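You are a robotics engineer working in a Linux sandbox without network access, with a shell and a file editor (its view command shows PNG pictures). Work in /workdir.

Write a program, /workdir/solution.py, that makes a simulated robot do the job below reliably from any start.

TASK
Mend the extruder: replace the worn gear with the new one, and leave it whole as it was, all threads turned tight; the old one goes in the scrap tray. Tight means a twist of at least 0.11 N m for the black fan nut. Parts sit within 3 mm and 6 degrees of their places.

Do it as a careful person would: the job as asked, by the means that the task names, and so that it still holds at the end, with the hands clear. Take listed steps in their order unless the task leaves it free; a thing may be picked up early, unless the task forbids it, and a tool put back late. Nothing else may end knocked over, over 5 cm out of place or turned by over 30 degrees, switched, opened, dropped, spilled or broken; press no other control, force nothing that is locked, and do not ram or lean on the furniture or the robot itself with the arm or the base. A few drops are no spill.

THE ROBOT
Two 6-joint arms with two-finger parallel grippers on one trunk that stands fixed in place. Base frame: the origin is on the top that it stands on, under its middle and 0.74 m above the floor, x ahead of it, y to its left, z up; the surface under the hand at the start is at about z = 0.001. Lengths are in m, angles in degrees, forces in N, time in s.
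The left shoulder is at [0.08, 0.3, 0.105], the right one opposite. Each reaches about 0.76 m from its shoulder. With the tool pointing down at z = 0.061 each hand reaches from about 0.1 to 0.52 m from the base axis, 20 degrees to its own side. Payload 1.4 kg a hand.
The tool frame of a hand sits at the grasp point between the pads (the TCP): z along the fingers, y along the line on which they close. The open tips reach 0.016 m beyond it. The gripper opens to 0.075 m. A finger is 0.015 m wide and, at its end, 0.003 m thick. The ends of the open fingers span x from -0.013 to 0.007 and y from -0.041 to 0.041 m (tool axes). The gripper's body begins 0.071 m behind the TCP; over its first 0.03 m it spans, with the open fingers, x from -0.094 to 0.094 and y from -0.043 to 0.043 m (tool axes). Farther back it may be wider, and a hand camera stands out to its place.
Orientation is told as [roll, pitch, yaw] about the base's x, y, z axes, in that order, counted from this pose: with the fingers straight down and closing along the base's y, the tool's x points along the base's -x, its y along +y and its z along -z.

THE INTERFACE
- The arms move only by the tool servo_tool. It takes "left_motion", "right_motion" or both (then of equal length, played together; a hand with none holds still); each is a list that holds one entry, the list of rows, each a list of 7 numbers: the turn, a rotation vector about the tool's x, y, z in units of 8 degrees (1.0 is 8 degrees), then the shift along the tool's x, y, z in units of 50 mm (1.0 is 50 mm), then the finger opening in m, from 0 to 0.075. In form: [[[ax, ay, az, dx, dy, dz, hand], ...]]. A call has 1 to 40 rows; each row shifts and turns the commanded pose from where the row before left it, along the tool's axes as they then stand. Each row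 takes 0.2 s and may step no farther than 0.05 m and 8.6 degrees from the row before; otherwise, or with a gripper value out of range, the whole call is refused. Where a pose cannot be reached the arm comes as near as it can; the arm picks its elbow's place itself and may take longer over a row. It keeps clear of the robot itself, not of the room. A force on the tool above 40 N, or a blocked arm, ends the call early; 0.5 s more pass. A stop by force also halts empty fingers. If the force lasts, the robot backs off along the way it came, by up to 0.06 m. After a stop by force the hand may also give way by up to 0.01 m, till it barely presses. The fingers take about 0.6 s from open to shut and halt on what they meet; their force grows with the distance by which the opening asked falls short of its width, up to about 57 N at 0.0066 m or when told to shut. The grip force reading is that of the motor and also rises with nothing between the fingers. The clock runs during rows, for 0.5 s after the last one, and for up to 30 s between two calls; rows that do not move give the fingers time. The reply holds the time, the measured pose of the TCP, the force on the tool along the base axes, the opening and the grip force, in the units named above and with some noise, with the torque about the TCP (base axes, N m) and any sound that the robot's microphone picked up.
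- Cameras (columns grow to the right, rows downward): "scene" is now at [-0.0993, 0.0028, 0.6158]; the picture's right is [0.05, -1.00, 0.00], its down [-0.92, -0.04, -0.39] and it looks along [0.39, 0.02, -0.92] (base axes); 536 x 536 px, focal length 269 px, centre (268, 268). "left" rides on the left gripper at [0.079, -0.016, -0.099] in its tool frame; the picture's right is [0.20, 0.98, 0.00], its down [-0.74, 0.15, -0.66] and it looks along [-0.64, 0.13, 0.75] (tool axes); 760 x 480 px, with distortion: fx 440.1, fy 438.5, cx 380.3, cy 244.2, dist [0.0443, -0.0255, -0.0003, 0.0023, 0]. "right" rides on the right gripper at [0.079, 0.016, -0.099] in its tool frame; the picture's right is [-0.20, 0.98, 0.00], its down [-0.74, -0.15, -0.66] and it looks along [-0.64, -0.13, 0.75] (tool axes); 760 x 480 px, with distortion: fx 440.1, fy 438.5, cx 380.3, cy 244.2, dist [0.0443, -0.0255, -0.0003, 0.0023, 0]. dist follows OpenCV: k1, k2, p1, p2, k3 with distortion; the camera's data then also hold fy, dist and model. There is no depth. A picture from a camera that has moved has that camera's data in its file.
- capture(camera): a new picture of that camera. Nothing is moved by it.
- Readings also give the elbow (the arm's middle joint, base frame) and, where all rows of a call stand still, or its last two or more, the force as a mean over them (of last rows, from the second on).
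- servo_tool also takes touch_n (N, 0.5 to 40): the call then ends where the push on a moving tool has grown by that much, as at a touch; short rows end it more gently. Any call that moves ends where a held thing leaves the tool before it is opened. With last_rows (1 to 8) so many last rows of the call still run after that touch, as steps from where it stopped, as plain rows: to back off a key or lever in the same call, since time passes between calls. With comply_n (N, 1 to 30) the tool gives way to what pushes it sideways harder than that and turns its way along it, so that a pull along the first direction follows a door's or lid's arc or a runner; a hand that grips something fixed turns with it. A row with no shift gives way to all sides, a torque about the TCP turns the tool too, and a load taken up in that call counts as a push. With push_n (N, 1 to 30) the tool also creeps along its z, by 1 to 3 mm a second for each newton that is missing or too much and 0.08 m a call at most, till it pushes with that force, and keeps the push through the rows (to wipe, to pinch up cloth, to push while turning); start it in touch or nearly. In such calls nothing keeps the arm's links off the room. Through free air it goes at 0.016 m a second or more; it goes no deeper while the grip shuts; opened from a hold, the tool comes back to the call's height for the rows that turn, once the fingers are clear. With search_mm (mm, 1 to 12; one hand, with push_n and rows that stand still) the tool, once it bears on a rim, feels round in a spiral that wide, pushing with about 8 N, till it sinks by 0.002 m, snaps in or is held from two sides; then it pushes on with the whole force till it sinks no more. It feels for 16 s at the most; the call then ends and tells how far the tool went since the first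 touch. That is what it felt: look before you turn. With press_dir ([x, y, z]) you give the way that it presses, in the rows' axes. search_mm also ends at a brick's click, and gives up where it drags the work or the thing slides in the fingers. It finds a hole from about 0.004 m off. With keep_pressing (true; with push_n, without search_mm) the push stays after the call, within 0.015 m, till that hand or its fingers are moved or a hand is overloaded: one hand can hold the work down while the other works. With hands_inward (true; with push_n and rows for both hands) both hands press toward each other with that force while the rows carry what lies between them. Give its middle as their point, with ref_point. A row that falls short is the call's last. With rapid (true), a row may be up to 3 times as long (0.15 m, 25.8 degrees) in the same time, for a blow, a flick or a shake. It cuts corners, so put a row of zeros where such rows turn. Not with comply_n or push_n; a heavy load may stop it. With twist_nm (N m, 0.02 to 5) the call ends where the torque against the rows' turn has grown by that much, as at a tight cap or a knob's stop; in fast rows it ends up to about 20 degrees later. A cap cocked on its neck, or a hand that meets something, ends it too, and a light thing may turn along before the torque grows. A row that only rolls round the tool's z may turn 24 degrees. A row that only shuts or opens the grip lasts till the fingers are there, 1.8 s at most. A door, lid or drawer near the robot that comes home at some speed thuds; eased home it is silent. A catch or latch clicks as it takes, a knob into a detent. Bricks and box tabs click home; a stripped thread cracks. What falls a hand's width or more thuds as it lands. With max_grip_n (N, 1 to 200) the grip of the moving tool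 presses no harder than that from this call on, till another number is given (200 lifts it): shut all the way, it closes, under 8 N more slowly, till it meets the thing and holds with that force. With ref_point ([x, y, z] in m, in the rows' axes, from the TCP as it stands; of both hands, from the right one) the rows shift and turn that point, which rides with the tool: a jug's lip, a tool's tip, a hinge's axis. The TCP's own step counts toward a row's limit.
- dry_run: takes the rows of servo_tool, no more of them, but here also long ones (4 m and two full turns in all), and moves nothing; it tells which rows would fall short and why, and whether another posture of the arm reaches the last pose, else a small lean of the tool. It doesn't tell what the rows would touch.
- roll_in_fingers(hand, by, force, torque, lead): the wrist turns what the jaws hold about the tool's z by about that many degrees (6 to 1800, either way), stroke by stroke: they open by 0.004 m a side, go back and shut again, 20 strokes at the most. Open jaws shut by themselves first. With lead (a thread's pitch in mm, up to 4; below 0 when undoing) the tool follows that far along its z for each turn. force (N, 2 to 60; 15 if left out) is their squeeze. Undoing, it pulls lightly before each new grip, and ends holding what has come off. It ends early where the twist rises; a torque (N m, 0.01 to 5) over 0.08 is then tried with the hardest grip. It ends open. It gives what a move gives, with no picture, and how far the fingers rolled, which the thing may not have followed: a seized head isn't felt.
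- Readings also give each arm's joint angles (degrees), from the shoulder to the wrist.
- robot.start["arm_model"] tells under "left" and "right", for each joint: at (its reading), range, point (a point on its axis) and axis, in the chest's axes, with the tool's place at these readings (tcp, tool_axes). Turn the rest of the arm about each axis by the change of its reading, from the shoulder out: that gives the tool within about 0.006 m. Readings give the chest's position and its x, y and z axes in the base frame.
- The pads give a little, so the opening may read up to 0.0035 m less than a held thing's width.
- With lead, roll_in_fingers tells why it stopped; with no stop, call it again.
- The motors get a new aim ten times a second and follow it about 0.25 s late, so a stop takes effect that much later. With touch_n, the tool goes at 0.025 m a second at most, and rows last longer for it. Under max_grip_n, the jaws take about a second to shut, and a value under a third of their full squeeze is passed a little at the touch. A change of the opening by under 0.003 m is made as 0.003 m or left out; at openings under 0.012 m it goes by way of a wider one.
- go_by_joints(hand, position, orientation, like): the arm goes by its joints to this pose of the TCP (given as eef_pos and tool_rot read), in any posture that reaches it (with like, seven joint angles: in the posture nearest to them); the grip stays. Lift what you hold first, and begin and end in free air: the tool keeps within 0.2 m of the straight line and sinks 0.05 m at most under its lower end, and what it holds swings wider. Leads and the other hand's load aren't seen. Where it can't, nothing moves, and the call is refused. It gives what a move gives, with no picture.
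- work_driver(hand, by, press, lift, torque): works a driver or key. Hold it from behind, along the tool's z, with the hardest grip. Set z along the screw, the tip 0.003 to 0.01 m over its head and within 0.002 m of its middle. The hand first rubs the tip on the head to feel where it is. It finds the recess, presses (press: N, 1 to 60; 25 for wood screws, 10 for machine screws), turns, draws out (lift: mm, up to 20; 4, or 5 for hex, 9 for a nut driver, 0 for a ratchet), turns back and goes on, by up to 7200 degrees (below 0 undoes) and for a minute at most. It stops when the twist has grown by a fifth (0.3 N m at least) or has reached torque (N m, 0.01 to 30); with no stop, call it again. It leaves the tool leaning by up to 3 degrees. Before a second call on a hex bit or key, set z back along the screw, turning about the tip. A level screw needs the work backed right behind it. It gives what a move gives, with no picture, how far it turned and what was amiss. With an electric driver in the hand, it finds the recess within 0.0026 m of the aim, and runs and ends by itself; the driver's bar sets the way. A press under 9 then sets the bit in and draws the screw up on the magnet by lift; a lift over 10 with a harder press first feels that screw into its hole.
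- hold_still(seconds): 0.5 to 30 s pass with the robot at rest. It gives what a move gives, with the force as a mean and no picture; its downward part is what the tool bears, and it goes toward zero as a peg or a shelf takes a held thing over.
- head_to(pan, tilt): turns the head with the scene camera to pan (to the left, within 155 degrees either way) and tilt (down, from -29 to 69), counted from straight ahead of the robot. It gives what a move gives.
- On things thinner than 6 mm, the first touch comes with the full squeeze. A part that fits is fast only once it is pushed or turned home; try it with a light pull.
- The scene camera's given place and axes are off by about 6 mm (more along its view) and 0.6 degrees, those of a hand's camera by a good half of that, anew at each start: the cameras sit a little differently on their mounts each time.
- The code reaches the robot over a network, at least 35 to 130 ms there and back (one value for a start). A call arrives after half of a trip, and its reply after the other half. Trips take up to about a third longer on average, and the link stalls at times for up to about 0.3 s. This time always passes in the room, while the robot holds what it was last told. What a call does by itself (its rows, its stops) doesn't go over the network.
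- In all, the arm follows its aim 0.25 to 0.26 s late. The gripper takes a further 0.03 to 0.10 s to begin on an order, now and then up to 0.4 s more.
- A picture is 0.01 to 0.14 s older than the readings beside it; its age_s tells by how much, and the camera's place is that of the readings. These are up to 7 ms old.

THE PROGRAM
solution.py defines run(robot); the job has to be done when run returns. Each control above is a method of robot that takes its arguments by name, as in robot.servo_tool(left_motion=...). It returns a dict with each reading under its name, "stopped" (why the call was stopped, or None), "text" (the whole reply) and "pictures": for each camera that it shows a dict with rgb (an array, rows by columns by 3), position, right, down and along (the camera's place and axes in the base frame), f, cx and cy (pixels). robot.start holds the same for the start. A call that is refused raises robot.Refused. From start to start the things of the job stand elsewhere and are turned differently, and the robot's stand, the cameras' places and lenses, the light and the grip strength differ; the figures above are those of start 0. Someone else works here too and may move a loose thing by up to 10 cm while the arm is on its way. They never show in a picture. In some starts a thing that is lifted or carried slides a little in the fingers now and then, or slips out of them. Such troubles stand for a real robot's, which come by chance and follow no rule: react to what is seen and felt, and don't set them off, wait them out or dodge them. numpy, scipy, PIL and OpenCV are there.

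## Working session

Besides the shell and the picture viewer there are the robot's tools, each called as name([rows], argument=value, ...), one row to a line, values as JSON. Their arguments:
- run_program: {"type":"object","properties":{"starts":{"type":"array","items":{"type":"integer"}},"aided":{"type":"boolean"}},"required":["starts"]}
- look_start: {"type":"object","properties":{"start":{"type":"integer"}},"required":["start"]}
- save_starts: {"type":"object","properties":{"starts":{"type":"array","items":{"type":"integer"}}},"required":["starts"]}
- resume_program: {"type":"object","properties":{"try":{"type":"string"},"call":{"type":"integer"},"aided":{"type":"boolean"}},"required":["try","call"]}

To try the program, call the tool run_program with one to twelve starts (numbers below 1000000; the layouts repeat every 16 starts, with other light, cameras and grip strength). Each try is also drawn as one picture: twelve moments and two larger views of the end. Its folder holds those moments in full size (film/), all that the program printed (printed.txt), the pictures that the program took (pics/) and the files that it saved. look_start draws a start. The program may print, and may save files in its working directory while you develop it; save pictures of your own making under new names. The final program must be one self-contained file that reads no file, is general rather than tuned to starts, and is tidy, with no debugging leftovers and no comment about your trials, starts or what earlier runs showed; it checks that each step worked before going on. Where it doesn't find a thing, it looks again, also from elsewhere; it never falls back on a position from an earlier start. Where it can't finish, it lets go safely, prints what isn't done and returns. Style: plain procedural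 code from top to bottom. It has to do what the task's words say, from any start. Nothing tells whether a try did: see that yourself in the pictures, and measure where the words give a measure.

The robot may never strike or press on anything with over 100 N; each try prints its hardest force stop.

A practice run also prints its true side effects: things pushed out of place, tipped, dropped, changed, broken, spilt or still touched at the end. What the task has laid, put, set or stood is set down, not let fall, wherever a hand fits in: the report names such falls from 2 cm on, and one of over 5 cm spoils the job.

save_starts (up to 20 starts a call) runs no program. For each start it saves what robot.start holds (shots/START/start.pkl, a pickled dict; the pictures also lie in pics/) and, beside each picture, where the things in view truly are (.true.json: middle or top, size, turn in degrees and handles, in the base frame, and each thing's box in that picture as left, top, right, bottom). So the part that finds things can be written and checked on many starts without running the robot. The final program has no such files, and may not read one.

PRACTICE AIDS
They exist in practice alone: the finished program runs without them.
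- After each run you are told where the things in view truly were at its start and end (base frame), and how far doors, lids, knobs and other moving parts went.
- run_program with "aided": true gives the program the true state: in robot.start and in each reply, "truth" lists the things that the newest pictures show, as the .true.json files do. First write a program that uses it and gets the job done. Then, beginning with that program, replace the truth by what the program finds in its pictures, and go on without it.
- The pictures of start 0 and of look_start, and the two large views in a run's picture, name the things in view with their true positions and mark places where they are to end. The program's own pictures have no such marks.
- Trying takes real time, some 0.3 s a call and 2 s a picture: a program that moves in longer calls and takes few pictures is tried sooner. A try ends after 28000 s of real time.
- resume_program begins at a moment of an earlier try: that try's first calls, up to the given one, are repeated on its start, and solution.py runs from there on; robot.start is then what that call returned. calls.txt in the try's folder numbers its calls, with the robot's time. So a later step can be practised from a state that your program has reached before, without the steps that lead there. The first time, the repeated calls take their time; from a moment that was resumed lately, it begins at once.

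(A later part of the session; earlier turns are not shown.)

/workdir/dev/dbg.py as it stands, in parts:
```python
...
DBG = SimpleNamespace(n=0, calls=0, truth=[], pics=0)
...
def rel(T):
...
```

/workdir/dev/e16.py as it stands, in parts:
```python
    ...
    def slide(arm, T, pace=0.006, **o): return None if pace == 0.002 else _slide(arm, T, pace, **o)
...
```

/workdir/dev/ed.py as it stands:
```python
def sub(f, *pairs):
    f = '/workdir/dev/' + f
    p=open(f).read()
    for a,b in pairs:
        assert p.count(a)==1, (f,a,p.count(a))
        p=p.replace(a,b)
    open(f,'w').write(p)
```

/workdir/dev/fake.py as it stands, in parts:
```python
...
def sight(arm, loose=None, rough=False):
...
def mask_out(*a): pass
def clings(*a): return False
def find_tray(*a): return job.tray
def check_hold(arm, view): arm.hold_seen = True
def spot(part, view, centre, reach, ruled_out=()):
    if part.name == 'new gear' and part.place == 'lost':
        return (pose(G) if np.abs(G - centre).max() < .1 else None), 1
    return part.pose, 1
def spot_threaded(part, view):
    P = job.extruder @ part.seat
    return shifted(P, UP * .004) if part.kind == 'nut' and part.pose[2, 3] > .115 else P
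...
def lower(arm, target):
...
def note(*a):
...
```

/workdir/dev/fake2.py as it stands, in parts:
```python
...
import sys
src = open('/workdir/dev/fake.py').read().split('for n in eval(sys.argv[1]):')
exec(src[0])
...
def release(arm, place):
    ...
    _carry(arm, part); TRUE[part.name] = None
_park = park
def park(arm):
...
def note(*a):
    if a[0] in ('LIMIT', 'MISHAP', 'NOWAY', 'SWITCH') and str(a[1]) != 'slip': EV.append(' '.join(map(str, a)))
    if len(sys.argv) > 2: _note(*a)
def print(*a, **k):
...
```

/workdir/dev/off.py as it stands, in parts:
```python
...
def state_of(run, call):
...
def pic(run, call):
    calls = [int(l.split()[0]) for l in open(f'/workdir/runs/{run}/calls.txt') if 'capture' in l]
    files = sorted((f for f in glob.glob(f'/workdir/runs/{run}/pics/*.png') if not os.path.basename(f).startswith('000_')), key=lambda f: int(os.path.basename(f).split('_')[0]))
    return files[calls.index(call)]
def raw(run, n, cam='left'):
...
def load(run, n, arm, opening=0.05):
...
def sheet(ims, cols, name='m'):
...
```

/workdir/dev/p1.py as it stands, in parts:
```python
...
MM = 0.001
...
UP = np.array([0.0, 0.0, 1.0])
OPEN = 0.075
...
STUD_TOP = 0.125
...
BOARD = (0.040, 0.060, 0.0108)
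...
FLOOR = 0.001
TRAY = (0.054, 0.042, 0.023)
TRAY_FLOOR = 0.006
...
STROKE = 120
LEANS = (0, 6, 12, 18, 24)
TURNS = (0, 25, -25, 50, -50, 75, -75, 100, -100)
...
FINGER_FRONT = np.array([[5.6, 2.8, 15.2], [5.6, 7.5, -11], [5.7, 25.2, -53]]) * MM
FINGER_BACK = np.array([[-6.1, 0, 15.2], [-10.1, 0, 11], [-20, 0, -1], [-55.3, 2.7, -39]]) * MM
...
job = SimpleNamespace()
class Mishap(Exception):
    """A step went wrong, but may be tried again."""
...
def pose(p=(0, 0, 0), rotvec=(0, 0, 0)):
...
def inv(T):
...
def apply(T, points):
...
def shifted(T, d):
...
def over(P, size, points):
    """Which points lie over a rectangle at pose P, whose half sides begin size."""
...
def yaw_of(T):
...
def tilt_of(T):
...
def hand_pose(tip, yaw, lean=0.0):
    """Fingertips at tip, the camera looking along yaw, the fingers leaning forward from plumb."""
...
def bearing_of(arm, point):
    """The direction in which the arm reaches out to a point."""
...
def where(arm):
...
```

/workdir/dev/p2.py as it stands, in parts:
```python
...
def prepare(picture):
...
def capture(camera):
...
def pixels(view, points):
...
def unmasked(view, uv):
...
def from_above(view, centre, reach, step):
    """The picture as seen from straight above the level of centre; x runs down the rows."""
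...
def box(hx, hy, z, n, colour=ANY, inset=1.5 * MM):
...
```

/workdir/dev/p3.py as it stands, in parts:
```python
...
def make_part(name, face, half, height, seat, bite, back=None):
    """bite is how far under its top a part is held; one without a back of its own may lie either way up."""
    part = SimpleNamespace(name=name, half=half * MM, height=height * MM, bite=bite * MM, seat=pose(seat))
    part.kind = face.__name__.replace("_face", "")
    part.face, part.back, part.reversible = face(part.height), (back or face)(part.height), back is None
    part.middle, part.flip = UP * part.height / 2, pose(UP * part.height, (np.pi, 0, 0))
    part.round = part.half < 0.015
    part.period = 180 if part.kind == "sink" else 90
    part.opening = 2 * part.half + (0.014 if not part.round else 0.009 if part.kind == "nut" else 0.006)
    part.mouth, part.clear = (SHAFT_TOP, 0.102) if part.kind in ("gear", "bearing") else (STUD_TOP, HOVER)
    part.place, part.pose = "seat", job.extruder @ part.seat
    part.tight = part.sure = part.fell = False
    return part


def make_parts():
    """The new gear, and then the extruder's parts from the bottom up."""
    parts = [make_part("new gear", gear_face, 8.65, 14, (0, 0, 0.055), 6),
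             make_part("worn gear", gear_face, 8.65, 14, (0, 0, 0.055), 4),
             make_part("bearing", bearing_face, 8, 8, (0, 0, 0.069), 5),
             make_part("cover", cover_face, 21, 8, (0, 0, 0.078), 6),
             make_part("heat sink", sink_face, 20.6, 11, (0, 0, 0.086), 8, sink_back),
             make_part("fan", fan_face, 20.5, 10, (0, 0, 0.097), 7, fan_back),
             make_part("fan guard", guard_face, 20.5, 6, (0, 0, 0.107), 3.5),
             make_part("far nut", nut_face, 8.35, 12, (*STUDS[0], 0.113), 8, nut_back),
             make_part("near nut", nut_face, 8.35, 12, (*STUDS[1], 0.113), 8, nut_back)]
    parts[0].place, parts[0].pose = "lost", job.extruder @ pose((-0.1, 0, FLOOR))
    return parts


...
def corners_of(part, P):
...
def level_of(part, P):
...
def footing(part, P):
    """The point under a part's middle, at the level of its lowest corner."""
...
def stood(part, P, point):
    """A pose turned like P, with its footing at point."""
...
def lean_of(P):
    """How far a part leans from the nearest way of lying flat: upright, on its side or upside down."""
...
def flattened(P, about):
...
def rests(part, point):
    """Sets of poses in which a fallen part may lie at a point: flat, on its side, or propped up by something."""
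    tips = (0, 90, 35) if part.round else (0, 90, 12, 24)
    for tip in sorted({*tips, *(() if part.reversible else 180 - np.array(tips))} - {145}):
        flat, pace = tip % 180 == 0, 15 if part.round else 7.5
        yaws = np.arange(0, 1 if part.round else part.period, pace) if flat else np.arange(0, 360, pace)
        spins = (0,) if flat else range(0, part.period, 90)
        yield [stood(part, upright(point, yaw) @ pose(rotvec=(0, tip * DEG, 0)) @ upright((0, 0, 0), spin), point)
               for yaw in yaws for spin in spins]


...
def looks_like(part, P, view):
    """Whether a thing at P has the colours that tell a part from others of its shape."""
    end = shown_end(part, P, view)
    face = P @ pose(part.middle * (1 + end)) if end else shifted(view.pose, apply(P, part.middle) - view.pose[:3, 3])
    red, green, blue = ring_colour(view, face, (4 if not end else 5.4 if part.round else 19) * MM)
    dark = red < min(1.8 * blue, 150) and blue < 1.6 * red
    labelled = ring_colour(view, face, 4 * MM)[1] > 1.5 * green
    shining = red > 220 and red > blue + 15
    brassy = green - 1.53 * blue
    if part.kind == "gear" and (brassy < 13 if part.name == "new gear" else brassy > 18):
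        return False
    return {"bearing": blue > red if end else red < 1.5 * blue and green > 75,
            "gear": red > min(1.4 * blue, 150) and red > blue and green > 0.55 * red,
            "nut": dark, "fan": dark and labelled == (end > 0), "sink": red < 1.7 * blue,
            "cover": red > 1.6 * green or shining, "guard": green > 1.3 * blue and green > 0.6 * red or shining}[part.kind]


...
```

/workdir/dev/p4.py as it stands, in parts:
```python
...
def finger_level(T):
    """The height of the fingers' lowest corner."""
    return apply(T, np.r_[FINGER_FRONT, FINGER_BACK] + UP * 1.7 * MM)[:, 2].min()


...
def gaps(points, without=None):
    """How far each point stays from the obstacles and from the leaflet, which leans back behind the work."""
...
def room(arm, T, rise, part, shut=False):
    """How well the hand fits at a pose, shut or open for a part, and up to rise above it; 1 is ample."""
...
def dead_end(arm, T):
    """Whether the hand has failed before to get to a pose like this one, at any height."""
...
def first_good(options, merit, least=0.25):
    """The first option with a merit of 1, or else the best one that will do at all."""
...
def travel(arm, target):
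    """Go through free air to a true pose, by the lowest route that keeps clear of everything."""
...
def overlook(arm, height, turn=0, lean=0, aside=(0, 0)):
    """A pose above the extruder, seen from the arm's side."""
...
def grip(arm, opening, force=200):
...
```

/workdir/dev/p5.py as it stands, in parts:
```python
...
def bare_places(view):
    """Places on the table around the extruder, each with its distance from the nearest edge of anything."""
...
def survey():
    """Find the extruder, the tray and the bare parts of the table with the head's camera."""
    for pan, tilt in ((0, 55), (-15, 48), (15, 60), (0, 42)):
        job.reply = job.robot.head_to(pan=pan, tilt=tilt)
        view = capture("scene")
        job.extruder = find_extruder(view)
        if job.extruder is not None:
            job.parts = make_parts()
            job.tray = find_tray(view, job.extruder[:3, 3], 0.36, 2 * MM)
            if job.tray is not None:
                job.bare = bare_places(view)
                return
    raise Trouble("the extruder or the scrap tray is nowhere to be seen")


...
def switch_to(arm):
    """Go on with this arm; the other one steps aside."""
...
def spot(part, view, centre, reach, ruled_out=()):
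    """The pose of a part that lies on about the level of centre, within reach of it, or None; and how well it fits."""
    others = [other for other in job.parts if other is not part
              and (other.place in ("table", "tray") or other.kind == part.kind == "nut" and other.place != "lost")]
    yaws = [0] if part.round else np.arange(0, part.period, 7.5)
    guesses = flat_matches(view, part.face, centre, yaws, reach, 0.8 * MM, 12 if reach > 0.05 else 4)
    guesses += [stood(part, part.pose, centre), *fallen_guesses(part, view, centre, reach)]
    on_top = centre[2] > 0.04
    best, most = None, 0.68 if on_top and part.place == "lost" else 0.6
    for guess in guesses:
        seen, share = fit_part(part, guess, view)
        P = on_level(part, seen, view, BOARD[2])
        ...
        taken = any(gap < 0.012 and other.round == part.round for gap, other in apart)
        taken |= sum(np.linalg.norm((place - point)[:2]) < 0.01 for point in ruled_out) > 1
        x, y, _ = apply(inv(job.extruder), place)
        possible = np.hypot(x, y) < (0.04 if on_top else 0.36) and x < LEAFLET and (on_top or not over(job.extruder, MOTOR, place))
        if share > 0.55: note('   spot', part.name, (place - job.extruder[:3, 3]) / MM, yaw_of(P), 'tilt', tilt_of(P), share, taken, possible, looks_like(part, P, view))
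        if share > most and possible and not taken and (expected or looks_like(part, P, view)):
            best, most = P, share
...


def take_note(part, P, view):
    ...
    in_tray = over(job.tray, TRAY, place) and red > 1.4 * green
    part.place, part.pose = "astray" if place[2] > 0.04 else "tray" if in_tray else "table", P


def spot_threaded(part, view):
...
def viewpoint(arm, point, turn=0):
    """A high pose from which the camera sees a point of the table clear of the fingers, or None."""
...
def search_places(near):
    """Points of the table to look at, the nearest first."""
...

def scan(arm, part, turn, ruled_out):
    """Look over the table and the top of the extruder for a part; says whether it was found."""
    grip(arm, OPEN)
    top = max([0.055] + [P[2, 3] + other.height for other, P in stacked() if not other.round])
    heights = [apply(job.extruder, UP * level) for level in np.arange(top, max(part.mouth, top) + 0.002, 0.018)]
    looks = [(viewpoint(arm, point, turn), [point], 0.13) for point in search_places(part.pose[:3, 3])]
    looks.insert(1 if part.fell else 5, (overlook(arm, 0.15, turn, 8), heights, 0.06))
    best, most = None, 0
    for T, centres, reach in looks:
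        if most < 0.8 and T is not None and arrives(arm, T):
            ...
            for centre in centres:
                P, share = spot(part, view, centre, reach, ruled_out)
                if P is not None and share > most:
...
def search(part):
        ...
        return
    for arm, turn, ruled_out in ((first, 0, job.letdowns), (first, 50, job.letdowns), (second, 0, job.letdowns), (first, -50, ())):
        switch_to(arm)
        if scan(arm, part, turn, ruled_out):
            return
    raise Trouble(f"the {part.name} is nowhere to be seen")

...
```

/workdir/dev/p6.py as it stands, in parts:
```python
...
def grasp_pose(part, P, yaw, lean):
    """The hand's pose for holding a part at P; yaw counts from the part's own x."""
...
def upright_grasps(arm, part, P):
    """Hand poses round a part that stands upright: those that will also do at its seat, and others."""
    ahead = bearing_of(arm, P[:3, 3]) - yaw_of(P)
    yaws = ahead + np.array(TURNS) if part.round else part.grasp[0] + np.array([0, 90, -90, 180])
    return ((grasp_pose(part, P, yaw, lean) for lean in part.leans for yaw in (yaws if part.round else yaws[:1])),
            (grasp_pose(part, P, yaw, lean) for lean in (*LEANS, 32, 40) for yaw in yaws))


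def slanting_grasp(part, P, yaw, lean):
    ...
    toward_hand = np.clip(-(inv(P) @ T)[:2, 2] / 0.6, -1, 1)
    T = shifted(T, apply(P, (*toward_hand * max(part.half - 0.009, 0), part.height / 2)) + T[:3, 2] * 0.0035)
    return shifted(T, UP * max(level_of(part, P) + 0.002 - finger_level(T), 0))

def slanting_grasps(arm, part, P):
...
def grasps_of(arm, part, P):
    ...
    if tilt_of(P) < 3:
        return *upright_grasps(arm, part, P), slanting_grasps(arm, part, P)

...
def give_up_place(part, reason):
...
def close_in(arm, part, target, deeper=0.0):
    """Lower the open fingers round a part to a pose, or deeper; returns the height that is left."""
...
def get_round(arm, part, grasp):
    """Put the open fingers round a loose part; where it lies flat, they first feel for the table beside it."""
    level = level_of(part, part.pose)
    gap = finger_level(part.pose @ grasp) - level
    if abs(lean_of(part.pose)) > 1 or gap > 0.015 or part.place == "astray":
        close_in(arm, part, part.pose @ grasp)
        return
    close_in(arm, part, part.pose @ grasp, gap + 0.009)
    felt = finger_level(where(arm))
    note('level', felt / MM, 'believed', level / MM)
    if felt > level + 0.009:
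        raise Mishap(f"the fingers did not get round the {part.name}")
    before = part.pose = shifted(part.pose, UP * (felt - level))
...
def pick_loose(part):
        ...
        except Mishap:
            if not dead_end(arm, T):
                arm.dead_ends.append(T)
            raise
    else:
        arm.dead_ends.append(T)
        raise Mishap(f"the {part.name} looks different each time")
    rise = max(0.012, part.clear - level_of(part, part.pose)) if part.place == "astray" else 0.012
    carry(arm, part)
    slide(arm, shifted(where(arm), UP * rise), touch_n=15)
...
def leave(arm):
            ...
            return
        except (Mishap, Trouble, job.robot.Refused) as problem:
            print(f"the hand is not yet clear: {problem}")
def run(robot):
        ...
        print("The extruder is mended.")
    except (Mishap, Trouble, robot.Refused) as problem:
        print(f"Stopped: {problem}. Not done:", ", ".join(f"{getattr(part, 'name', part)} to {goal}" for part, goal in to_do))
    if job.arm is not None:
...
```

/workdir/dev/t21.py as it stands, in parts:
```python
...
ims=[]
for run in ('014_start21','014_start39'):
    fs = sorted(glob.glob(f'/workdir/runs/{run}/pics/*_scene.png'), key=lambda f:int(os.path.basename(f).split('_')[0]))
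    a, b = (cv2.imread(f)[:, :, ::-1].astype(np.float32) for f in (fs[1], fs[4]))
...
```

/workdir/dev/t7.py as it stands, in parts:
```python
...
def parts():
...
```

```bash
cd /workdir/dev && cat > _e.py <<'EOF'
from ed import sub
sub('p1.py', ("LEANS = (0, 6, 12, 18, 24)", "LEANS = (0, 6, 12, 18)"))
sub('p3.py',
 ("tips = (0, 90, 35) if part.round", "tips = (0, 90, 35, 62) if part.round"),
 ("part.tight = part.sure = part.fell = False", "part.tight = part.sure = part.fell = part.seen = False"),
 ('{"bearing": blue > red if end else', '{"bearing": blue > min(red, 225) if end else'),
)
sub('p4.py',
 ("np.r_[FINGER_FRONT, FINGER_BACK] + UP * 1.7 * MM)", "np.r_[FINGER_FRONT + (0.9 * MM, 0, 0), FINGER_BACK] + UP * 1.7 * MM)"),
)
sub('p5.py',
 ("                job.bare = bare_places(view)\n", "                job.bare, job.first_sight = bare_places(view), view.smooth\n"),
 ("def spot(part, view, centre, reach, ruled_out=()):\n    \"\"\"The pose of a part that lies on about the level of centre, within reach of it, or None; and how well it fits.\"\"\"",
  "def spot(part, view, centre, reach, doubt=None):\n    \"\"\"The pose of a part that lies on about the level of centre, within reach of it, or None; and how well it fits.\n\n    doubt tells how much speaks against a place.\n    \"\"\""),
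 ("        taken |= sum(np.linalg.norm((place - point)[:2]) < 0.01 for point in ruled_out) > 1\n", "        share -= doubt(place) if doubt else 0\n"),
 ("if share > most and possible and not taken and (expected or looks_like(part, P, view)):", "if share > most and possible and (expected or not taken and looks_like(part, P, view)):"),
 ('''"tray" if in_tray else "table", P\n''', '''"tray" if in_tray else "table", P\n    part.seen = True\n'''),
 ('''def scan(arm, part, turn, ruled_out):
    """Look over the table and the top of the extruder for a part; says whether it was found."""
    grip(arm, OPEN)
''', '''def changes(arm, part):
    """Compare the head's picture with the one from before the work began.

    Returns the points of the table where a lost part may be, and all those that are changed or out of sight.
    """
    travel(arm, arm.aside)
    view, centre = capture("scene"), job.extruder[:3, 3]
    view.smooth = np.abs(view.smooth - job.first_sight)
    mask_out(view, apply(job.extruder, [box(0.022, 0.022, z, 2, inset=-0.01)[:, :3] for z in (0.04, STUD_TOP)]).reshape(-1, 3), 1)
    picture, in_sight, places = from_above(view, centre + UP * 0.005, 0.36, 2 * MM)
    for other in job.parts:
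        if other.place in ("table", "tray"):
            mask_out(view, corners_of(other, other.pose), 2)
    changed = (picture.max(2) > 14) & unmasked(view, pixels(view, places))
    _, _, sizes, middles = cv2.connectedComponentsWithStats(changed.astype(np.uint8))
    patches = [places[int(row), int(column)] for column, row in middles[1:][sizes[1:, cv2.CC_STAT_AREA] > 8]]
    behind = centre + (centre - view.pose[:3, 3]) * 0.16
    last = part.pose[:3, 3]
    points = [*sorted(patches, key=lambda point: np.linalg.norm(point - last))[:6], last, behind]
    cv2.imwrite(f'diff_{DBG.calls:04d}.jpg', np.clip(picture * 4, 0, 255).astype(np.uint8) // (2 - unmasked(view, pixels(view, places)))[..., None].astype(np.uint8)); note('HINTS', *[((p - centre)[:2] / MM).round() for p in points], len(patches))
    return [point * (1, 1, 0) + UP * FLOOR for point in points], places[changed | ~in_sight]


def scan(arm, part, turn, points, reach, doubt):
    """Look for a part round some points of the table and on top of the extruder; says whether it was found."""
    switch_to(arm)
    grip(arm, OPEN)
'''),
 ("    looks = [(viewpoint(arm, point, turn), [point], 0.13) for point in search_places(part.pose[:3, 3])]\n    looks.insert(1 if part.fell else 5, (overlook(arm, 0.15, turn, 8), heights, 0.06))",
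  "    looks = [(viewpoint(arm, point, turn), [point], reach) for point in points]\n    looks.insert(1 if part.fell else 5, (overlook(arm, 0.15, turn, 8), heights, 0.06))"),
 ("    for T, centres, reach in looks:", "    for T, centres, extent in looks:"),
 ("P, share = spot(part, view, centre, reach, ruled_out)", "P, share = spot(part, view, centre, extent, doubt)"),
 ('''    for arm, turn, ruled_out in ((first, 0, job.letdowns), (first, 50, job.letdowns), (second, 0, job.letdowns), (first, -50, ())):
        switch_to(arm)
        if scan(arm, part, turn, ruled_out):
            return
''', '''    everywhere = search_places(part.pose[:3, 3])
    likely, changed = changes(first, part) if part.seen else ([], None)

    def doubt(place):
        as_ever = part.name != "new gear" and place[2] < 0.04 and np.linalg.norm((changed - place)[:, :2], axis=1).min() > 0.012
        return as_ever + 0.04 * sum(np.linalg.norm((place - point)[:2]) < 0.01 for point in job.letdowns)

    for arm, turn, points, *rule in ((first, 0, likely, 0.045, doubt), (first, 50, likely, 0.045, doubt),
                                     (first, 0, everywhere, 0.13, doubt), (second, 0, likely, 0.045, doubt),
                                     (second, 0, everywhere, 0.13, doubt), (first, -50, everywhere, 0.13, None)):
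        if points and scan(arm, part, turn, points, *rule):
            return
'''),
)
sub('p3.py', ("    parts[0].place, parts[0].pose = ", "    parts[0].seen, parts[0].place, parts[0].pose = False, "),
 ("part.tight = part.sure = part.fell = part.seen = False", "part.tight, part.sure, part.fell, part.seen = False, False, False, True"))
sub('p6.py',
 ('''    """Hand poses round a part that stands upright: those that will also do at its seat, and others."""
    ahead = bearing_of(arm, P[:3, 3]) - yaw_of(P)
    yaws = ahead + np.array(TURNS) if part.round else part.grasp[0] + np.array([0, 90, -90, 180])
    return ((grasp_pose(part, P, yaw, lean) for lean in part.leans for yaw in (yaws if part.round else yaws[:1])),
            (grasp_pose(part, P, yaw, lean) for lean in (*LEANS, 32, 40) for yaw in yaws))
''', '''    """Hand poses round a part that stands upright, which will also do at its seat."""
    yaws = bearing_of(arm, P[:3, 3]) - yaw_of(P) + np.array(TURNS) if part.round else part.grasp[:1]
    return (grasp_pose(part, P, yaw, lean) for lean in part.leans for yaw in yaws)
'''),
 ('''    T = shifted(T, apply(P, (*toward_hand * max(part.half - 0.009, 0), part.height / 2)) + T[:3, 2] * 0.0035)
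    return shifted(T, UP * max(level_of(part, P) + 0.002 - finger_level(T), 0))''',
  '''    middle = apply(P, (*toward_hand * max(part.half - 0.009, 0), part.height / 2))
    T = shifted(T, middle + T[:3, 2] * (0.006 if part.round else 0.0035))
    return shifted(T, UP * max(level_of(part, P) + 0.0015 - finger_level(T), 0))'''),
 ("        return *upright_grasps(arm, part, P), slanting_grasps(arm, part, P)", "        return upright_grasps(arm, part, P), slanting_grasps(arm, part, P)"),
 ('''    """Put the open fingers round a loose part; where it lies flat, they first feel for the table beside it."""
    level = level_of(part, part.pose)
    gap = finger_level(part.pose @ grasp) - level
    if abs(lean_of(part.pose)) > 1 or gap > 0.015 or part.place == "astray":
        close_in(arm, part, part.pose @ grasp)
        return
    close_in(arm, part, part.pose @ grasp, gap + 0.009)
    felt = finger_level(where(arm))
    note('level', felt / MM, 'believed', level / MM)
    if felt > level + 0.009:
''', '''    """Put the open fingers round a loose part; where it lies flat, they first feel for the table just short of it."""
    T, level = part.pose @ grasp, level_of(part, part.pose)
    gap = finger_level(T) - level
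    if abs(lean_of(part.pose)) > 1 or gap > 0.015 or part.place == "astray":
        close_in(arm, part, T)
        return
    short = 0 if part.place == "tray" or over(job.extruder, BOARD, footing(part, part.pose)) else 0.015
    close_in(arm, part, shifted(T, T[:3, 2] * (-short, -short, 0)), gap + 0.009)
    felt = finger_level(where(arm))
    note('level', felt / MM, 'believed', level / MM)
    if felt > max(level, TRAY_FLOOR if part.place == "tray" else FLOOR) + 0.007:
'''),
 ('''            if not dead_end(arm, T):
                arm.dead_ends.append(T)
            raise
    else:
        arm.dead_ends.append(T)
        raise Mishap(f"the {part.name} looks different each time")
''', '''            if not dead_end(arm, T):
                arm.dead_ends.append(T)
            part.place = "lost"
            raise
    else:
        arm.dead_ends.append(T)
        give_up_place(part, f"the {part.name} looks different each time")
'''),
 ("    except (Mishap, Trouble, robot.Refused) as problem:\n        print(f\"Stopped", "    except Exception as problem:\n        note('EXC', __import__('traceback').format_exc())\n        print(f\"Stopped"),
 ("        except (Mishap, Trouble, job.robot.Refused) as problem:", "        except Exception as problem:"),
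)
EOF
python3 _e.py && python3 - <<'EOF'
import re
p=open('/workdir/dev/p5.py').read()
old=[l for l in p.split('\n') if "cv2.imwrite(f'diff_" in l][0]
new="    note('HINTS', *[((p - centre)[:2] / MM).round() for p in points], len(patches)); cv2.imwrite(f'diff_{DBG.calls:04d}.jpg', np.clip(picture * 4, 0, 255).astype(np.uint8) // (2 - unmasked(view, pixels(view, places)))[..., None].astype(np.uint8))"
open('/workdir/dev/p5.py','w').write(p.replace(old,new))
f=open('/workdir/dev/fake.py').read()
f=f.replace("def clings(*a)","def changes(arm, part): travel(arm, arm.aside); return [part.pose[:3, 3] * (1, 1, 0) + UP * FLOOR], None\ndef clings(*a)")
open('/workdir/dev/fake.py','w').write(f)
EOF
time python3 fake.py "(0,1,3,4,6,7,8)"
```

```text
The extruder is mended.
0
   left
   sim 510s cpu 18s calls 252 pics 93 slack 2.6
   [(-55, 0), (-55, 0), (-50, 0), (0, 6), (0, 6), (0, 6), (0, 6), (5, 6), (5, 6), ('tray', 0)]
   [(0, 130), (50, 150), (-60, 110), (90, 190), (10, 190), (-70, -100), (-90, -20)]
The extruder is mended.
1
   left
   sim 467s cpu 17s calls 243 pics 85 slack 3.2
   [(-55, 0), (-55, 0), (-50, 0), (0, 6), (0, 6), (0, 6), (0, 6), (17, 6), (17, 6), ('tray', 0)]
   [(40, 120), (0, 130), (100, 90), (50, 180), (-60, 110), (-30, 180), (-90, -40)]
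The extruder is mended.
3
   left
   sim 467s cpu 17s calls 243 pics 85 slack 2.8
   [(-55, 6), (-55, 6), (-50, 6), (0, 6), (0, 6), (0, 6), (0, 6), (11, 12), (11, 6), ('tray', 12)]
   [(10, 130), (50, 120), (-50, 120), (40, 180), (90, 80), (-30, 190), (-140, 0)]
The extruder is mended.
4
   right
   sim 548s cpu 20s calls 259 pics 90 slack 2.7
   [(-55, 0), (-55, 0), (-50, 0), (0, 6), (0, 6), (0, 6), (0, 6), (108, 6), (108, 6), ('tray', 0)]
   [(10, -110), (50, -110), (-50, -120), (100, -80), (-80, 100), (-70, -190), (-90, 10), (-90, 50)]
The extruder is mended.
6
   left
   sim 499s cpu 16s calls 255 pics 90 slack 4.0
   [(-55, 0), (-55, 0), (-50, 0), (0, 0), (0, 0), (0, 0), (0, 0), (23, 6), (23, 0), ('tray', 0)]
   [(50, 120), (-90, -70), (-10, 130), (50, 180), (10, -110), (-20, 210), (80, 100), (30, 90)]
The extruder is mended.
7
   left
   sim 482s cpu 13s calls 244 pics 86 slack 4.3
   [(-55, 0), (-55, 0), (-50, 0), (0, 0), (0, 0), (0, 0), (0, 0), (32, 0), (32, 0), ('tray', 0)]
   [(-70, -110), (50, 120), (-10, -130), (-10, 130), (50, 180), (70, -100), (80, 100)]
The extruder is mended.
8
   left
   sim 488s cpu 18s calls 243 pics 85 slack 4.6
   [(-55, 0), (-55, 0), (-50, 0), (0, 0), (0, 0), (0, 0), (0, 0), (10, 6), (10, 0), ('tray', 0)]
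   [(80, 100), (40, 120), (90, 160), (-20, 130), (140, 80), (20, 190), (20, 90)]
real	1m59.819s
user	1m58.620s
sys	0m0.249s
```

```bash
cd /workdir/dev && cat > t23.py <<'EOF'
from off import *
import off
ims=[]
for run in ('014_start21','014_start39'):
    calls = [l for l in open(f'/workdir/runs/{run}/calls.txt') if 'capture' in l and 'scene' in l]
    ns=[int(l.split()[0]) for l in calls]; print(ns)
    st=sorted(int(f.split('_')[-1][:-4]) for f in glob.glob(f'/workdir/runs/{run}/state_*.pkl')); print(st)
    n=ns[3] if len(ns)>3 else ns[-1]
    arm=state_of(run, max(s for s in st if s<n))
    job.first_sight=prepare(raw(run,ns[0])).smooth
    off.travel=lambda *a:None; off.capture=lambda c: prepare(raw(run,n))
    DBG.calls=n
    print([(p.name,p.place) for p in job.parts])
    part=[p for p in job.parts if p.place=='table'][-1]; part.place='lost'
    pts,ch=changes(arm,part); print(len(ch), rel(part.pose))
    ims.append(cv2.resize(cv2.imread(f'diff_{n:04d}.jpg'),None,fx=2,fy=2)); os.remove(f'diff_{n:04d}.jpg')
sheet(ims,2)
EOF
python3 t23.py
```

```text
[]
[20, 127, 240, 261, 280, 300, 322, 464, 487]Traceback (most recent call last):
  File "/workdir/dev/t23.py", line 8, in <module>
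    n=ns[3] if len(ns)>3 else ns[-1]
                              ~~^^^^
IndexError: list index out of range
```

```bash
cd /workdir/runs/014_start21; head -12 calls.txt | cut -c1-200; ls pics | grep scene; cat printed.txt | head; ls film
```

```text
1 3.8 s servo_tool
2 7.8 s servo_tool
3 9.0 s head_to
4 9.1 s capture
5 17.0 s servo_tool
6 18.1 s hold_still
7 18.2 s capture
8 20.2 s servo_tool
9 20.3 s capture
10 23.7 s servo_tool
11 23.8 s capture
12 29.8 s servo_tool
000_scene.json
000_scene.png
005_scene.json
005_scene.png
560_scene.json
560_scene.png
586_scene.json
586_scene.png
613_scene.json
613_scene.png
641_scene.json
641_scene.png
668_scene.json
668_scene.png
695_scene.json
695_scene.png
722_scene.json
722_scene.png
00_0s.png
01_35s.png
02_81s.png
03_118s.png
04_192s.png
05_267s.png
06_418s.png
07_580s.png
08_714s.png
09_835s.png
10_1002s.png
11_1121s.png
```

```bash
cd /workdir/dev && cat > t23.py <<'EOF'
from off import *
import off
ims=[]
def rawf(f):
    p = json.load(open(f[:-4] + '.json')); p['rgb'] = cv2.imread(f)[:, :, ::-1].copy(); return p
for run in ('014_start21','014_start39'):
    fs = sorted(glob.glob(f'/workdir/runs/{run}/pics/*_scene.png'), key=lambda f:int(os.path.basename(f).split('_')[0]))
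    st=sorted(int(f.split('_')[-1][:-4]) for f in glob.glob(f'/workdir/runs/{run}/state_*.pkl')); print(st, fs[4], rawf(fs[1])['along'], rawf(fs[4])['along'])
    arm=state_of(run, st[-1])
    job.first_sight=prepare(rawf(fs[1])).smooth
    off.travel=lambda *a:None; off.capture=lambda c: prepare(rawf(fs[4]))
    print([(p.name,p.place) for p in job.parts])
    part=[p for p in job.parts if p.place=='table'][-1]; part.place='lost'
    pts,ch=changes(arm,part); print(len(ch), rel(part.pose))
    ims.append(cv2.resize(cv2.imread(f'diff_0000.jpg'),None,fx=2,fy=2)); os.remove(f'diff_0000.jpg')
sheet(ims,2)
EOF
python3 t23.py
```

```text
[20, 127, 240, 261, 280, 300, 322, 464, 487] /workdir/runs/014_start21/pics/613_scene.png [0.5741, 0.0003, -0.8188] [0.5742, 0.0003, -0.8187]
[('new gear', 'table'), ('worn gear', 'table'), ('bearing', 'table'), ('cover', 'table'), ('heat sink', 'table'), ('fan', 'table'), ('fan guard', 'table'), ('far nut', 'table'), ('near nut', 'table')]
[0 802] HINTS [10. 96.] [-24. 256.] [-90. -90.] [ 59. 131.] [55.  2.] 3
21552 [ 59.47 131.08   1.48]
[24, 129, 238, 258, 278, 298, 315, 440, 464] /workdir/runs/014_start39/pics/589_scene.png [0.5733, 0.0001, -0.8193] [0.5734, 0.0001, -0.8193]
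[('new gear', 'table'), ('worn gear', 'table'), ('bearing', 'table'), ('cover', 'table'), ('heat sink', 'table'), ('fan', 'table'), ('fan guard', 'table'), ('far nut', 'table'), ('near nut', 'table')]
[0 753] HINTS [140.  92.] [190. 144.] [ 76. -20.] [-154.  110.] [-174.  226.] [ -34. -112.] [ 49. 123.] [64. 27.] 8
44602 [ 49.33 122.77   1.  ]
```

View /workdir/pics/m.png

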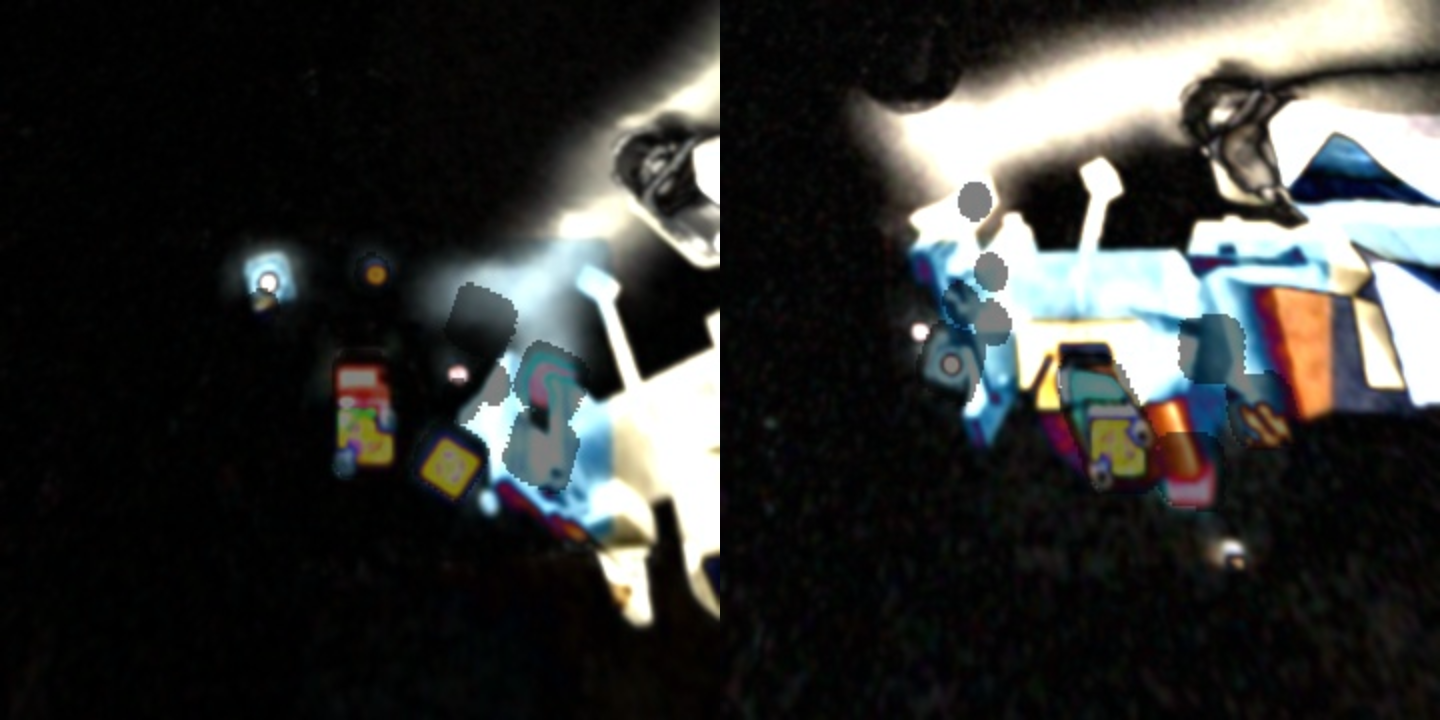

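```bash
cd /workdir/dev && cat > e18.py <<'EOF'
# experiment: parts are left in awkward places, and later believed to be elsewhere (needs e14)
_park18, _plan_pick18 = park, plan_pick
def park(arm):
    part, rng = arm.held, DBG.rng
    if getattr(part, 'odd', 0) or getattr(part, 'slipped', 0) or not arm.hold_seen or arm is not job.arms[0] or part.kind == 'gear' or rng.random() > (1 if part.round else .45):
        return _park18(arm)
    part.odd, DBG.slip = 1, None
    size = part.half * (1 if part.round else 1.4)
    def options():
        for _ in range(300):
            point = np.r_[job.extruder[:2, 3] + rng.uniform((-.11, -.13), (.11, .13)), FLOOR]
            if size + .006 < gaps(point[None] + UP * .003)[0] < size + .024 and not over(job.tray, TRAY, point):
                for lean in (0, 12, -12, 24, 34, 40):
                    for turn in TURNS:
                        yield stood(part, hand_pose(point, bearing_of(arm, point) + turn, lean) @ arm.hold, point)
    arm.held = None
    P = first_good((P for P in options() if tilt_of(P) < 36), lambda P: room(arm, P @ inv(arm.hold), .04, part) * 3)
    arm.held = part
    if P is None: return _park18(arm)
    note('ODD', part.name, rel(P), tilt_of(P))
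    travel(arm, shifted(P @ inv(arm.hold), UP * 0.022))
    lower(arm, shifted(P @ inv(arm.hold), UP * -0.012))
    release(arm, 'table'); part.pose = stood(part, flattened(part.pose, np.zeros(3)), footing(part, part.pose)); part.sure = True
    slide(arm, shifted(where(arm), UP * 0.035)); part.fake = True
def plan_pick(part):
    if getattr(part, 'fake', 0):
        part.fake = False
        d = np.linalg.norm(job.bare[:, :2] - part.pose[:2, 3], axis=1); e = np.linalg.norm(job.bare[:, :2] - job.extruder[:2, 3], axis=1)
        ok = job.bare[(d > .06) & (d < .11) & (job.bare[:, 3] > .03) & (gaps(job.bare[:, :3]) > .04) & (e > .11) & (job.bare[:, 0] > .2), :3]
        if len(ok): part.pose = stood(part, part.pose, ok[DBG.rng.integers(len(ok))]); note('FAKE', part.name, rel(part.pose))
        else: part.place = 'lost'; raise Mishap('fake')
    return _plan_pick18(part)
SLIP_P, SLIP_MAX = 0.12, 2
EOF
cat > _t.py <<'EOF'
import sys
src = open('/workdir/dev/fake2.py').read().split('_park = park')
sys.argv = ['x', '(1,)']
exec(src[0]); DBG.rng = np.random.default_rng(3); DBG.slip = None
exec(open('e18.py').read())
exec('def spot_threaded' + src[1].split('def spot_threaded')[1].replace("('LIMIT', 'MISHAP',", "('LIMIT', 'ODD', 'FAKE', 'PICK', 'EXC', 'MISHAP',"))
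EOF
sed -i 's/return \[part.pose\[:3, 3\] \* (1, 1, 0) + UP \* FLOOR\], None/return [part.pose[:3, 3] * (1, 1, 0) + UP * FLOOR], None/' fake.py; time python3 _t.py | cut -c1-160
```

```text
Traceback (most recent call last):
  File "/workdir/dev/_t.py", line 6, in <module>
    exec('def spot_threaded' + src[1].split('def spot_threaded')[1].replace("('LIMIT', 'MISHAP',", "('LIMIT', 'ODD', 'FAKE', 'PICK', 'EXC', 'MISHAP',"))
                               ~~~~~~~~~~~~~~~~~~~~~~~~~~~~~~~~~^^^
IndexError: list index out of range

real	0m0.471s
user	0m0.609s
sys	0m0.048s
```

```bash
cd /workdir/dev && cat > _t.py <<'EOF'
import sys
SRC = open('/workdir/dev/fake2.py').read().split('_park = park')
sys.argv = ['x', '(1,4,0)']
exec(SRC[0]); DBG.rng = np.random.default_rng(3); DBG.slip = None
exec(open('e18.py').read())
exec('def spot_threaded' + SRC[1].split('def spot_threaded')[1].replace("('LIMIT', 'MISHAP',", "('LIMIT', 'ODD', 'FAKE', 'PICK', 'EXC', 'MISHAP',"))
EOF
sed -i 's/def spot(part, view, centre, reach, ruled_out=())/def spot(part, view, centre, reach, doubt=None)/' fake.py fake2.py; time python3 _t.py | cut -c1-130 | grep -v "down tilt 0"
```

```text
The extruder is mended.
1 left sim 666s cpu 28s calls 299 pics 101 slack 2.4
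   ODD near nut [-58.52  78.22   1.87] 6.000000000000026
   ODD far nut [ -5.23 -88.43   1.87] 5.999999999999904
   ODD fan [86.11 22.66  3.14] 6.000000000000147
   ODD bearing [-87.49  90.94   1.  ] 0.0
   PICK left new gear table tilt 0.0 hand 0.0 -7.016709298534876e-15
   FAKE bearing [-80. 180.   1.]
   PICK left bearing table tilt 0.0 hand 75.0 1.45667660566018e-14
   MISHAP the bearing is not where it was
   PICK left bearing table tilt 0.0 hand 100.80193515891625 -11.999999999999977
   PICK left cover table tilt 0.0 hand 0.0 -5.999999999999983
   PICK left heat sink table tilt 1.2074182697257333e-06 hand 6.16751094639767e-12 -5.999999999041201
   FAKE fan [120. -80.   1.]
   PICK left fan table tilt 1.4787793334710982e-06 hand -42.06522306825718 -11.999999999942768
   MISHAP the fan is not where it was
   PICK left fan table tilt 1.4787793334710982e-06 hand -50.47005340051885 -17.999999999942773
   PICK left fan guard table tilt 0.0 hand -6.821210263296962e-13 -5.999999999570124
   FAKE far nut [ 100. -120.    1.]
   PICK left far nut table tilt 0.0 hand 50.241471089278974 -11.999999999942995
   MISHAP the far nut is not where it was
   PICK left far nut table tilt 0.0 hand 50.149151839557334 -5.999999999942513
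   FAKE near nut [-20. 140.   1.]
   PICK left near nut table tilt 1.2074182697257333e-06 hand -2.7853275241795927e-12 -5.999999999951864
   MISHAP the near nut is not where it was
   PICK left near nut table tilt 1.2074182697257333e-06 hand 75.31088256023301 -5.999999999948062
The extruder is mended.
4 right sim 859s cpu 36s calls 363 pics 123 slack 2.7
   ODD near nut [ 27.15 -77.26   4.92] 28.000000000000007
   ODD far nut [  63.22 -116.21    1.87] 6.000000000000147
   ODD fan guard [-91.26 -79.99   3.14] 6.000000000000086
   ODD fan [-26.73 106.16   3.14] 6.000000000000147
   ODD heat sink [ 94.51 -66.88   3.15] 6.000000000000269
   ODD cover [81.97 18.76 10.86] 28.00000000000002
   ODD bearing [-109.75  -41.5     1.  ] 0.0
   PICK right new gear table tilt 0.0 hand -50.91380283259241 -33.99999999999999
   PICK right new gear table tilt 0.0 hand 24.999999999999943 3.136031606655187e-10
   FAKE bearing [ -80. -140.    1.]
   PICK right bearing table tilt 0.0 hand 0.0 -6.57288629880132e-14
   MISHAP the bearing is not where it was
   PICK right bearing table tilt 0.0 hand 50.0 -5.1588628218666795e-14
   FAKE cover [140.  70.   1.]
   PICK right cover table tilt 1.7075472925031877e-06 hand 50.15061822119236 -18.000000000059607
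   MISHAP the cover is not where it was
   PICK right cover table tilt 1.7075472925031877e-06 hand 51.949523368449604 -33.99999999999999
   PICK right cover table tilt 2.2588727439225506e-06 hand 50.30161099019719 -6.000001192817567
   FAKE heat sink [ 170. -140.    1.]
   PICK right heat sink table tilt 1.9090959104164224e-06 hand 101.12270921587435 33.99999999999999
   MISHAP the heat sink is not where it was
   PICK right heat sink table tilt 1.9090959104164224e-06 hand 5.684341886080802e-14 -5.999999999942895
   FAKE fan [ 40. 170.   1.]
   PICK right fan table tilt 0.0 hand -22.410918962031673 -17.999999999942595
   MISHAP the fan is not where it was
   PICK right fan table tilt 0.0 hand -25.07904442802493 -5.999999999942607
   FAKE fan guard [ -80. -140.    1.]
   PICK right fan guard table tilt 1.2074182697257333e-06 hand 63.378818269865945 -5.999999999942699
   MISHAP the fan guard is not where it was
   PICK right fan guard table tilt 1.2074182697257333e-06 hand 50.28915519929882 -5.999999999942699
   FAKE far nut [140. -70.   1.]
   PICK right far nut table tilt 1.2074182697257333e-06 hand 50.138056973546014 -5.999999999963968
   MISHAP the far nut is not where it was
   PICK right far nut table tilt 1.2074182697257333e-06 hand 75.21874501792152 -5.999999999985184
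   FAKE near nut [ -40. -110.    1.]
   PICK right near nut table tilt 1.7075472925031877e-06 hand -25.12776758687238 -6.000000000055129
   MISHAP the near nut is not where it was
   PICK right near nut table tilt 1.7075472925031877e-06 hand -25.200137495119264 -12.000000000054028
The extruder is mended.
0 left sim 790s cpu 43s calls 331 pics 111 slack 2.3
   ODD near nut [ 8.75 93.08  1.86] 5.9999999999999645
   ODD far nut [ 86.77 -25.09   1.86] 6.000000000000026
   ODD fan guard [ 85.14 -74.54   3.14] 6.000000000000147
   ODD heat sink [ -77.53 -126.29    3.15] 6.000000000000147
   ODD bearing [-56.08 -59.64   5.46] 34.00000000000001
   PICK left new gear table tilt 0.0 hand -100.00000000000001 -7.016709298534876e-15
   FAKE bearing [  10. -120.    1.]
   PICK left bearing table tilt 0.0 hand 50.0000000000027 -4.318399286805269e-11
   MISHAP the bearing is not where it was
   PICK left bearing table tilt 0.0 hand 100.93709348977825 -33.99999999999999
   PICK left bearing table tilt 0.0 hand 25.0 -5.511340704178268e-11
   PICK left cover table tilt 8.537736462515939e-07 hand 50.29660652774115 -6.000000000299242
   FAKE heat sink [  -0. -120.    1.]
   PICK left heat sink table tilt 1.4787793334710982e-06 hand 80.17597744110572 -7.016709298534876e-15
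   MISHAP the heat sink is not where it was
   PICK left heat sink table tilt 1.4787793334710982e-06 hand 0.0 -5.999999999942762
   PICK left fan table tilt 1.7075472925031877e-06 hand -4.414016530063236e-08 -6.000000674492284
   FAKE fan guard [  20. -120.    1.]
   PICK left fan guard table tilt 1.2074182697257333e-06 hand 49.98661142875082 -7.016709298534876e-15
   MISHAP the fan guard is not where it was
   PICK left fan guard table tilt 1.2074182697257333e-06 hand -50.15455480640156 -5.999999999942714
   FAKE far nut [ 120. -130.    1.]
   PICK left far nut table tilt 0.0 hand -25.188858493447043 -17.999999999946027
   MISHAP the far nut is not where it was
   PICK left far nut table tilt 0.0 hand -50.14324341367538 -5.999999999942601
   FAKE near nut [ 10. 200.   1.]
   PICK left near nut table tilt 0.0 hand 2.7284841053187847e-12 -6.000000000050295
   MISHAP the near nut is not where it was
   PICK left near nut table tilt 0.0 hand 50.64128008873848 -18.00000000005742
real	1m47.633s
user	1m46.431s
sys	0m0.249s
```

```bash
cd /workdir/dev && python3 - <<'EOF'
from ed import sub
sub('e18.py', ("        for _ in range(300):\n            point = np.r_[job.extruder[:2, 3] + rng.uniform((-.11, -.13), (.11, .13)), FLOOR]",
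 "        tight = rng.random() < .65\n        for k in range(300):\n            point = np.r_[job.extruder[:2, 3] + (rng.uniform((-.095, -.07), (-.04, .07)) if tight and k < 60 else rng.uniform((-.11, -.13), (.11, .13))), FLOOR]"))
EOF
cd .. && mkdir -p bak/v018 && cp dev/p?.py bak/v018/ && python3 dev/mk.py dev e14 e18 e17 && df -h /workdir | tail -1
```

```text
2105 lines
/dev/vda        252G  8.0G   74G  10% /
```

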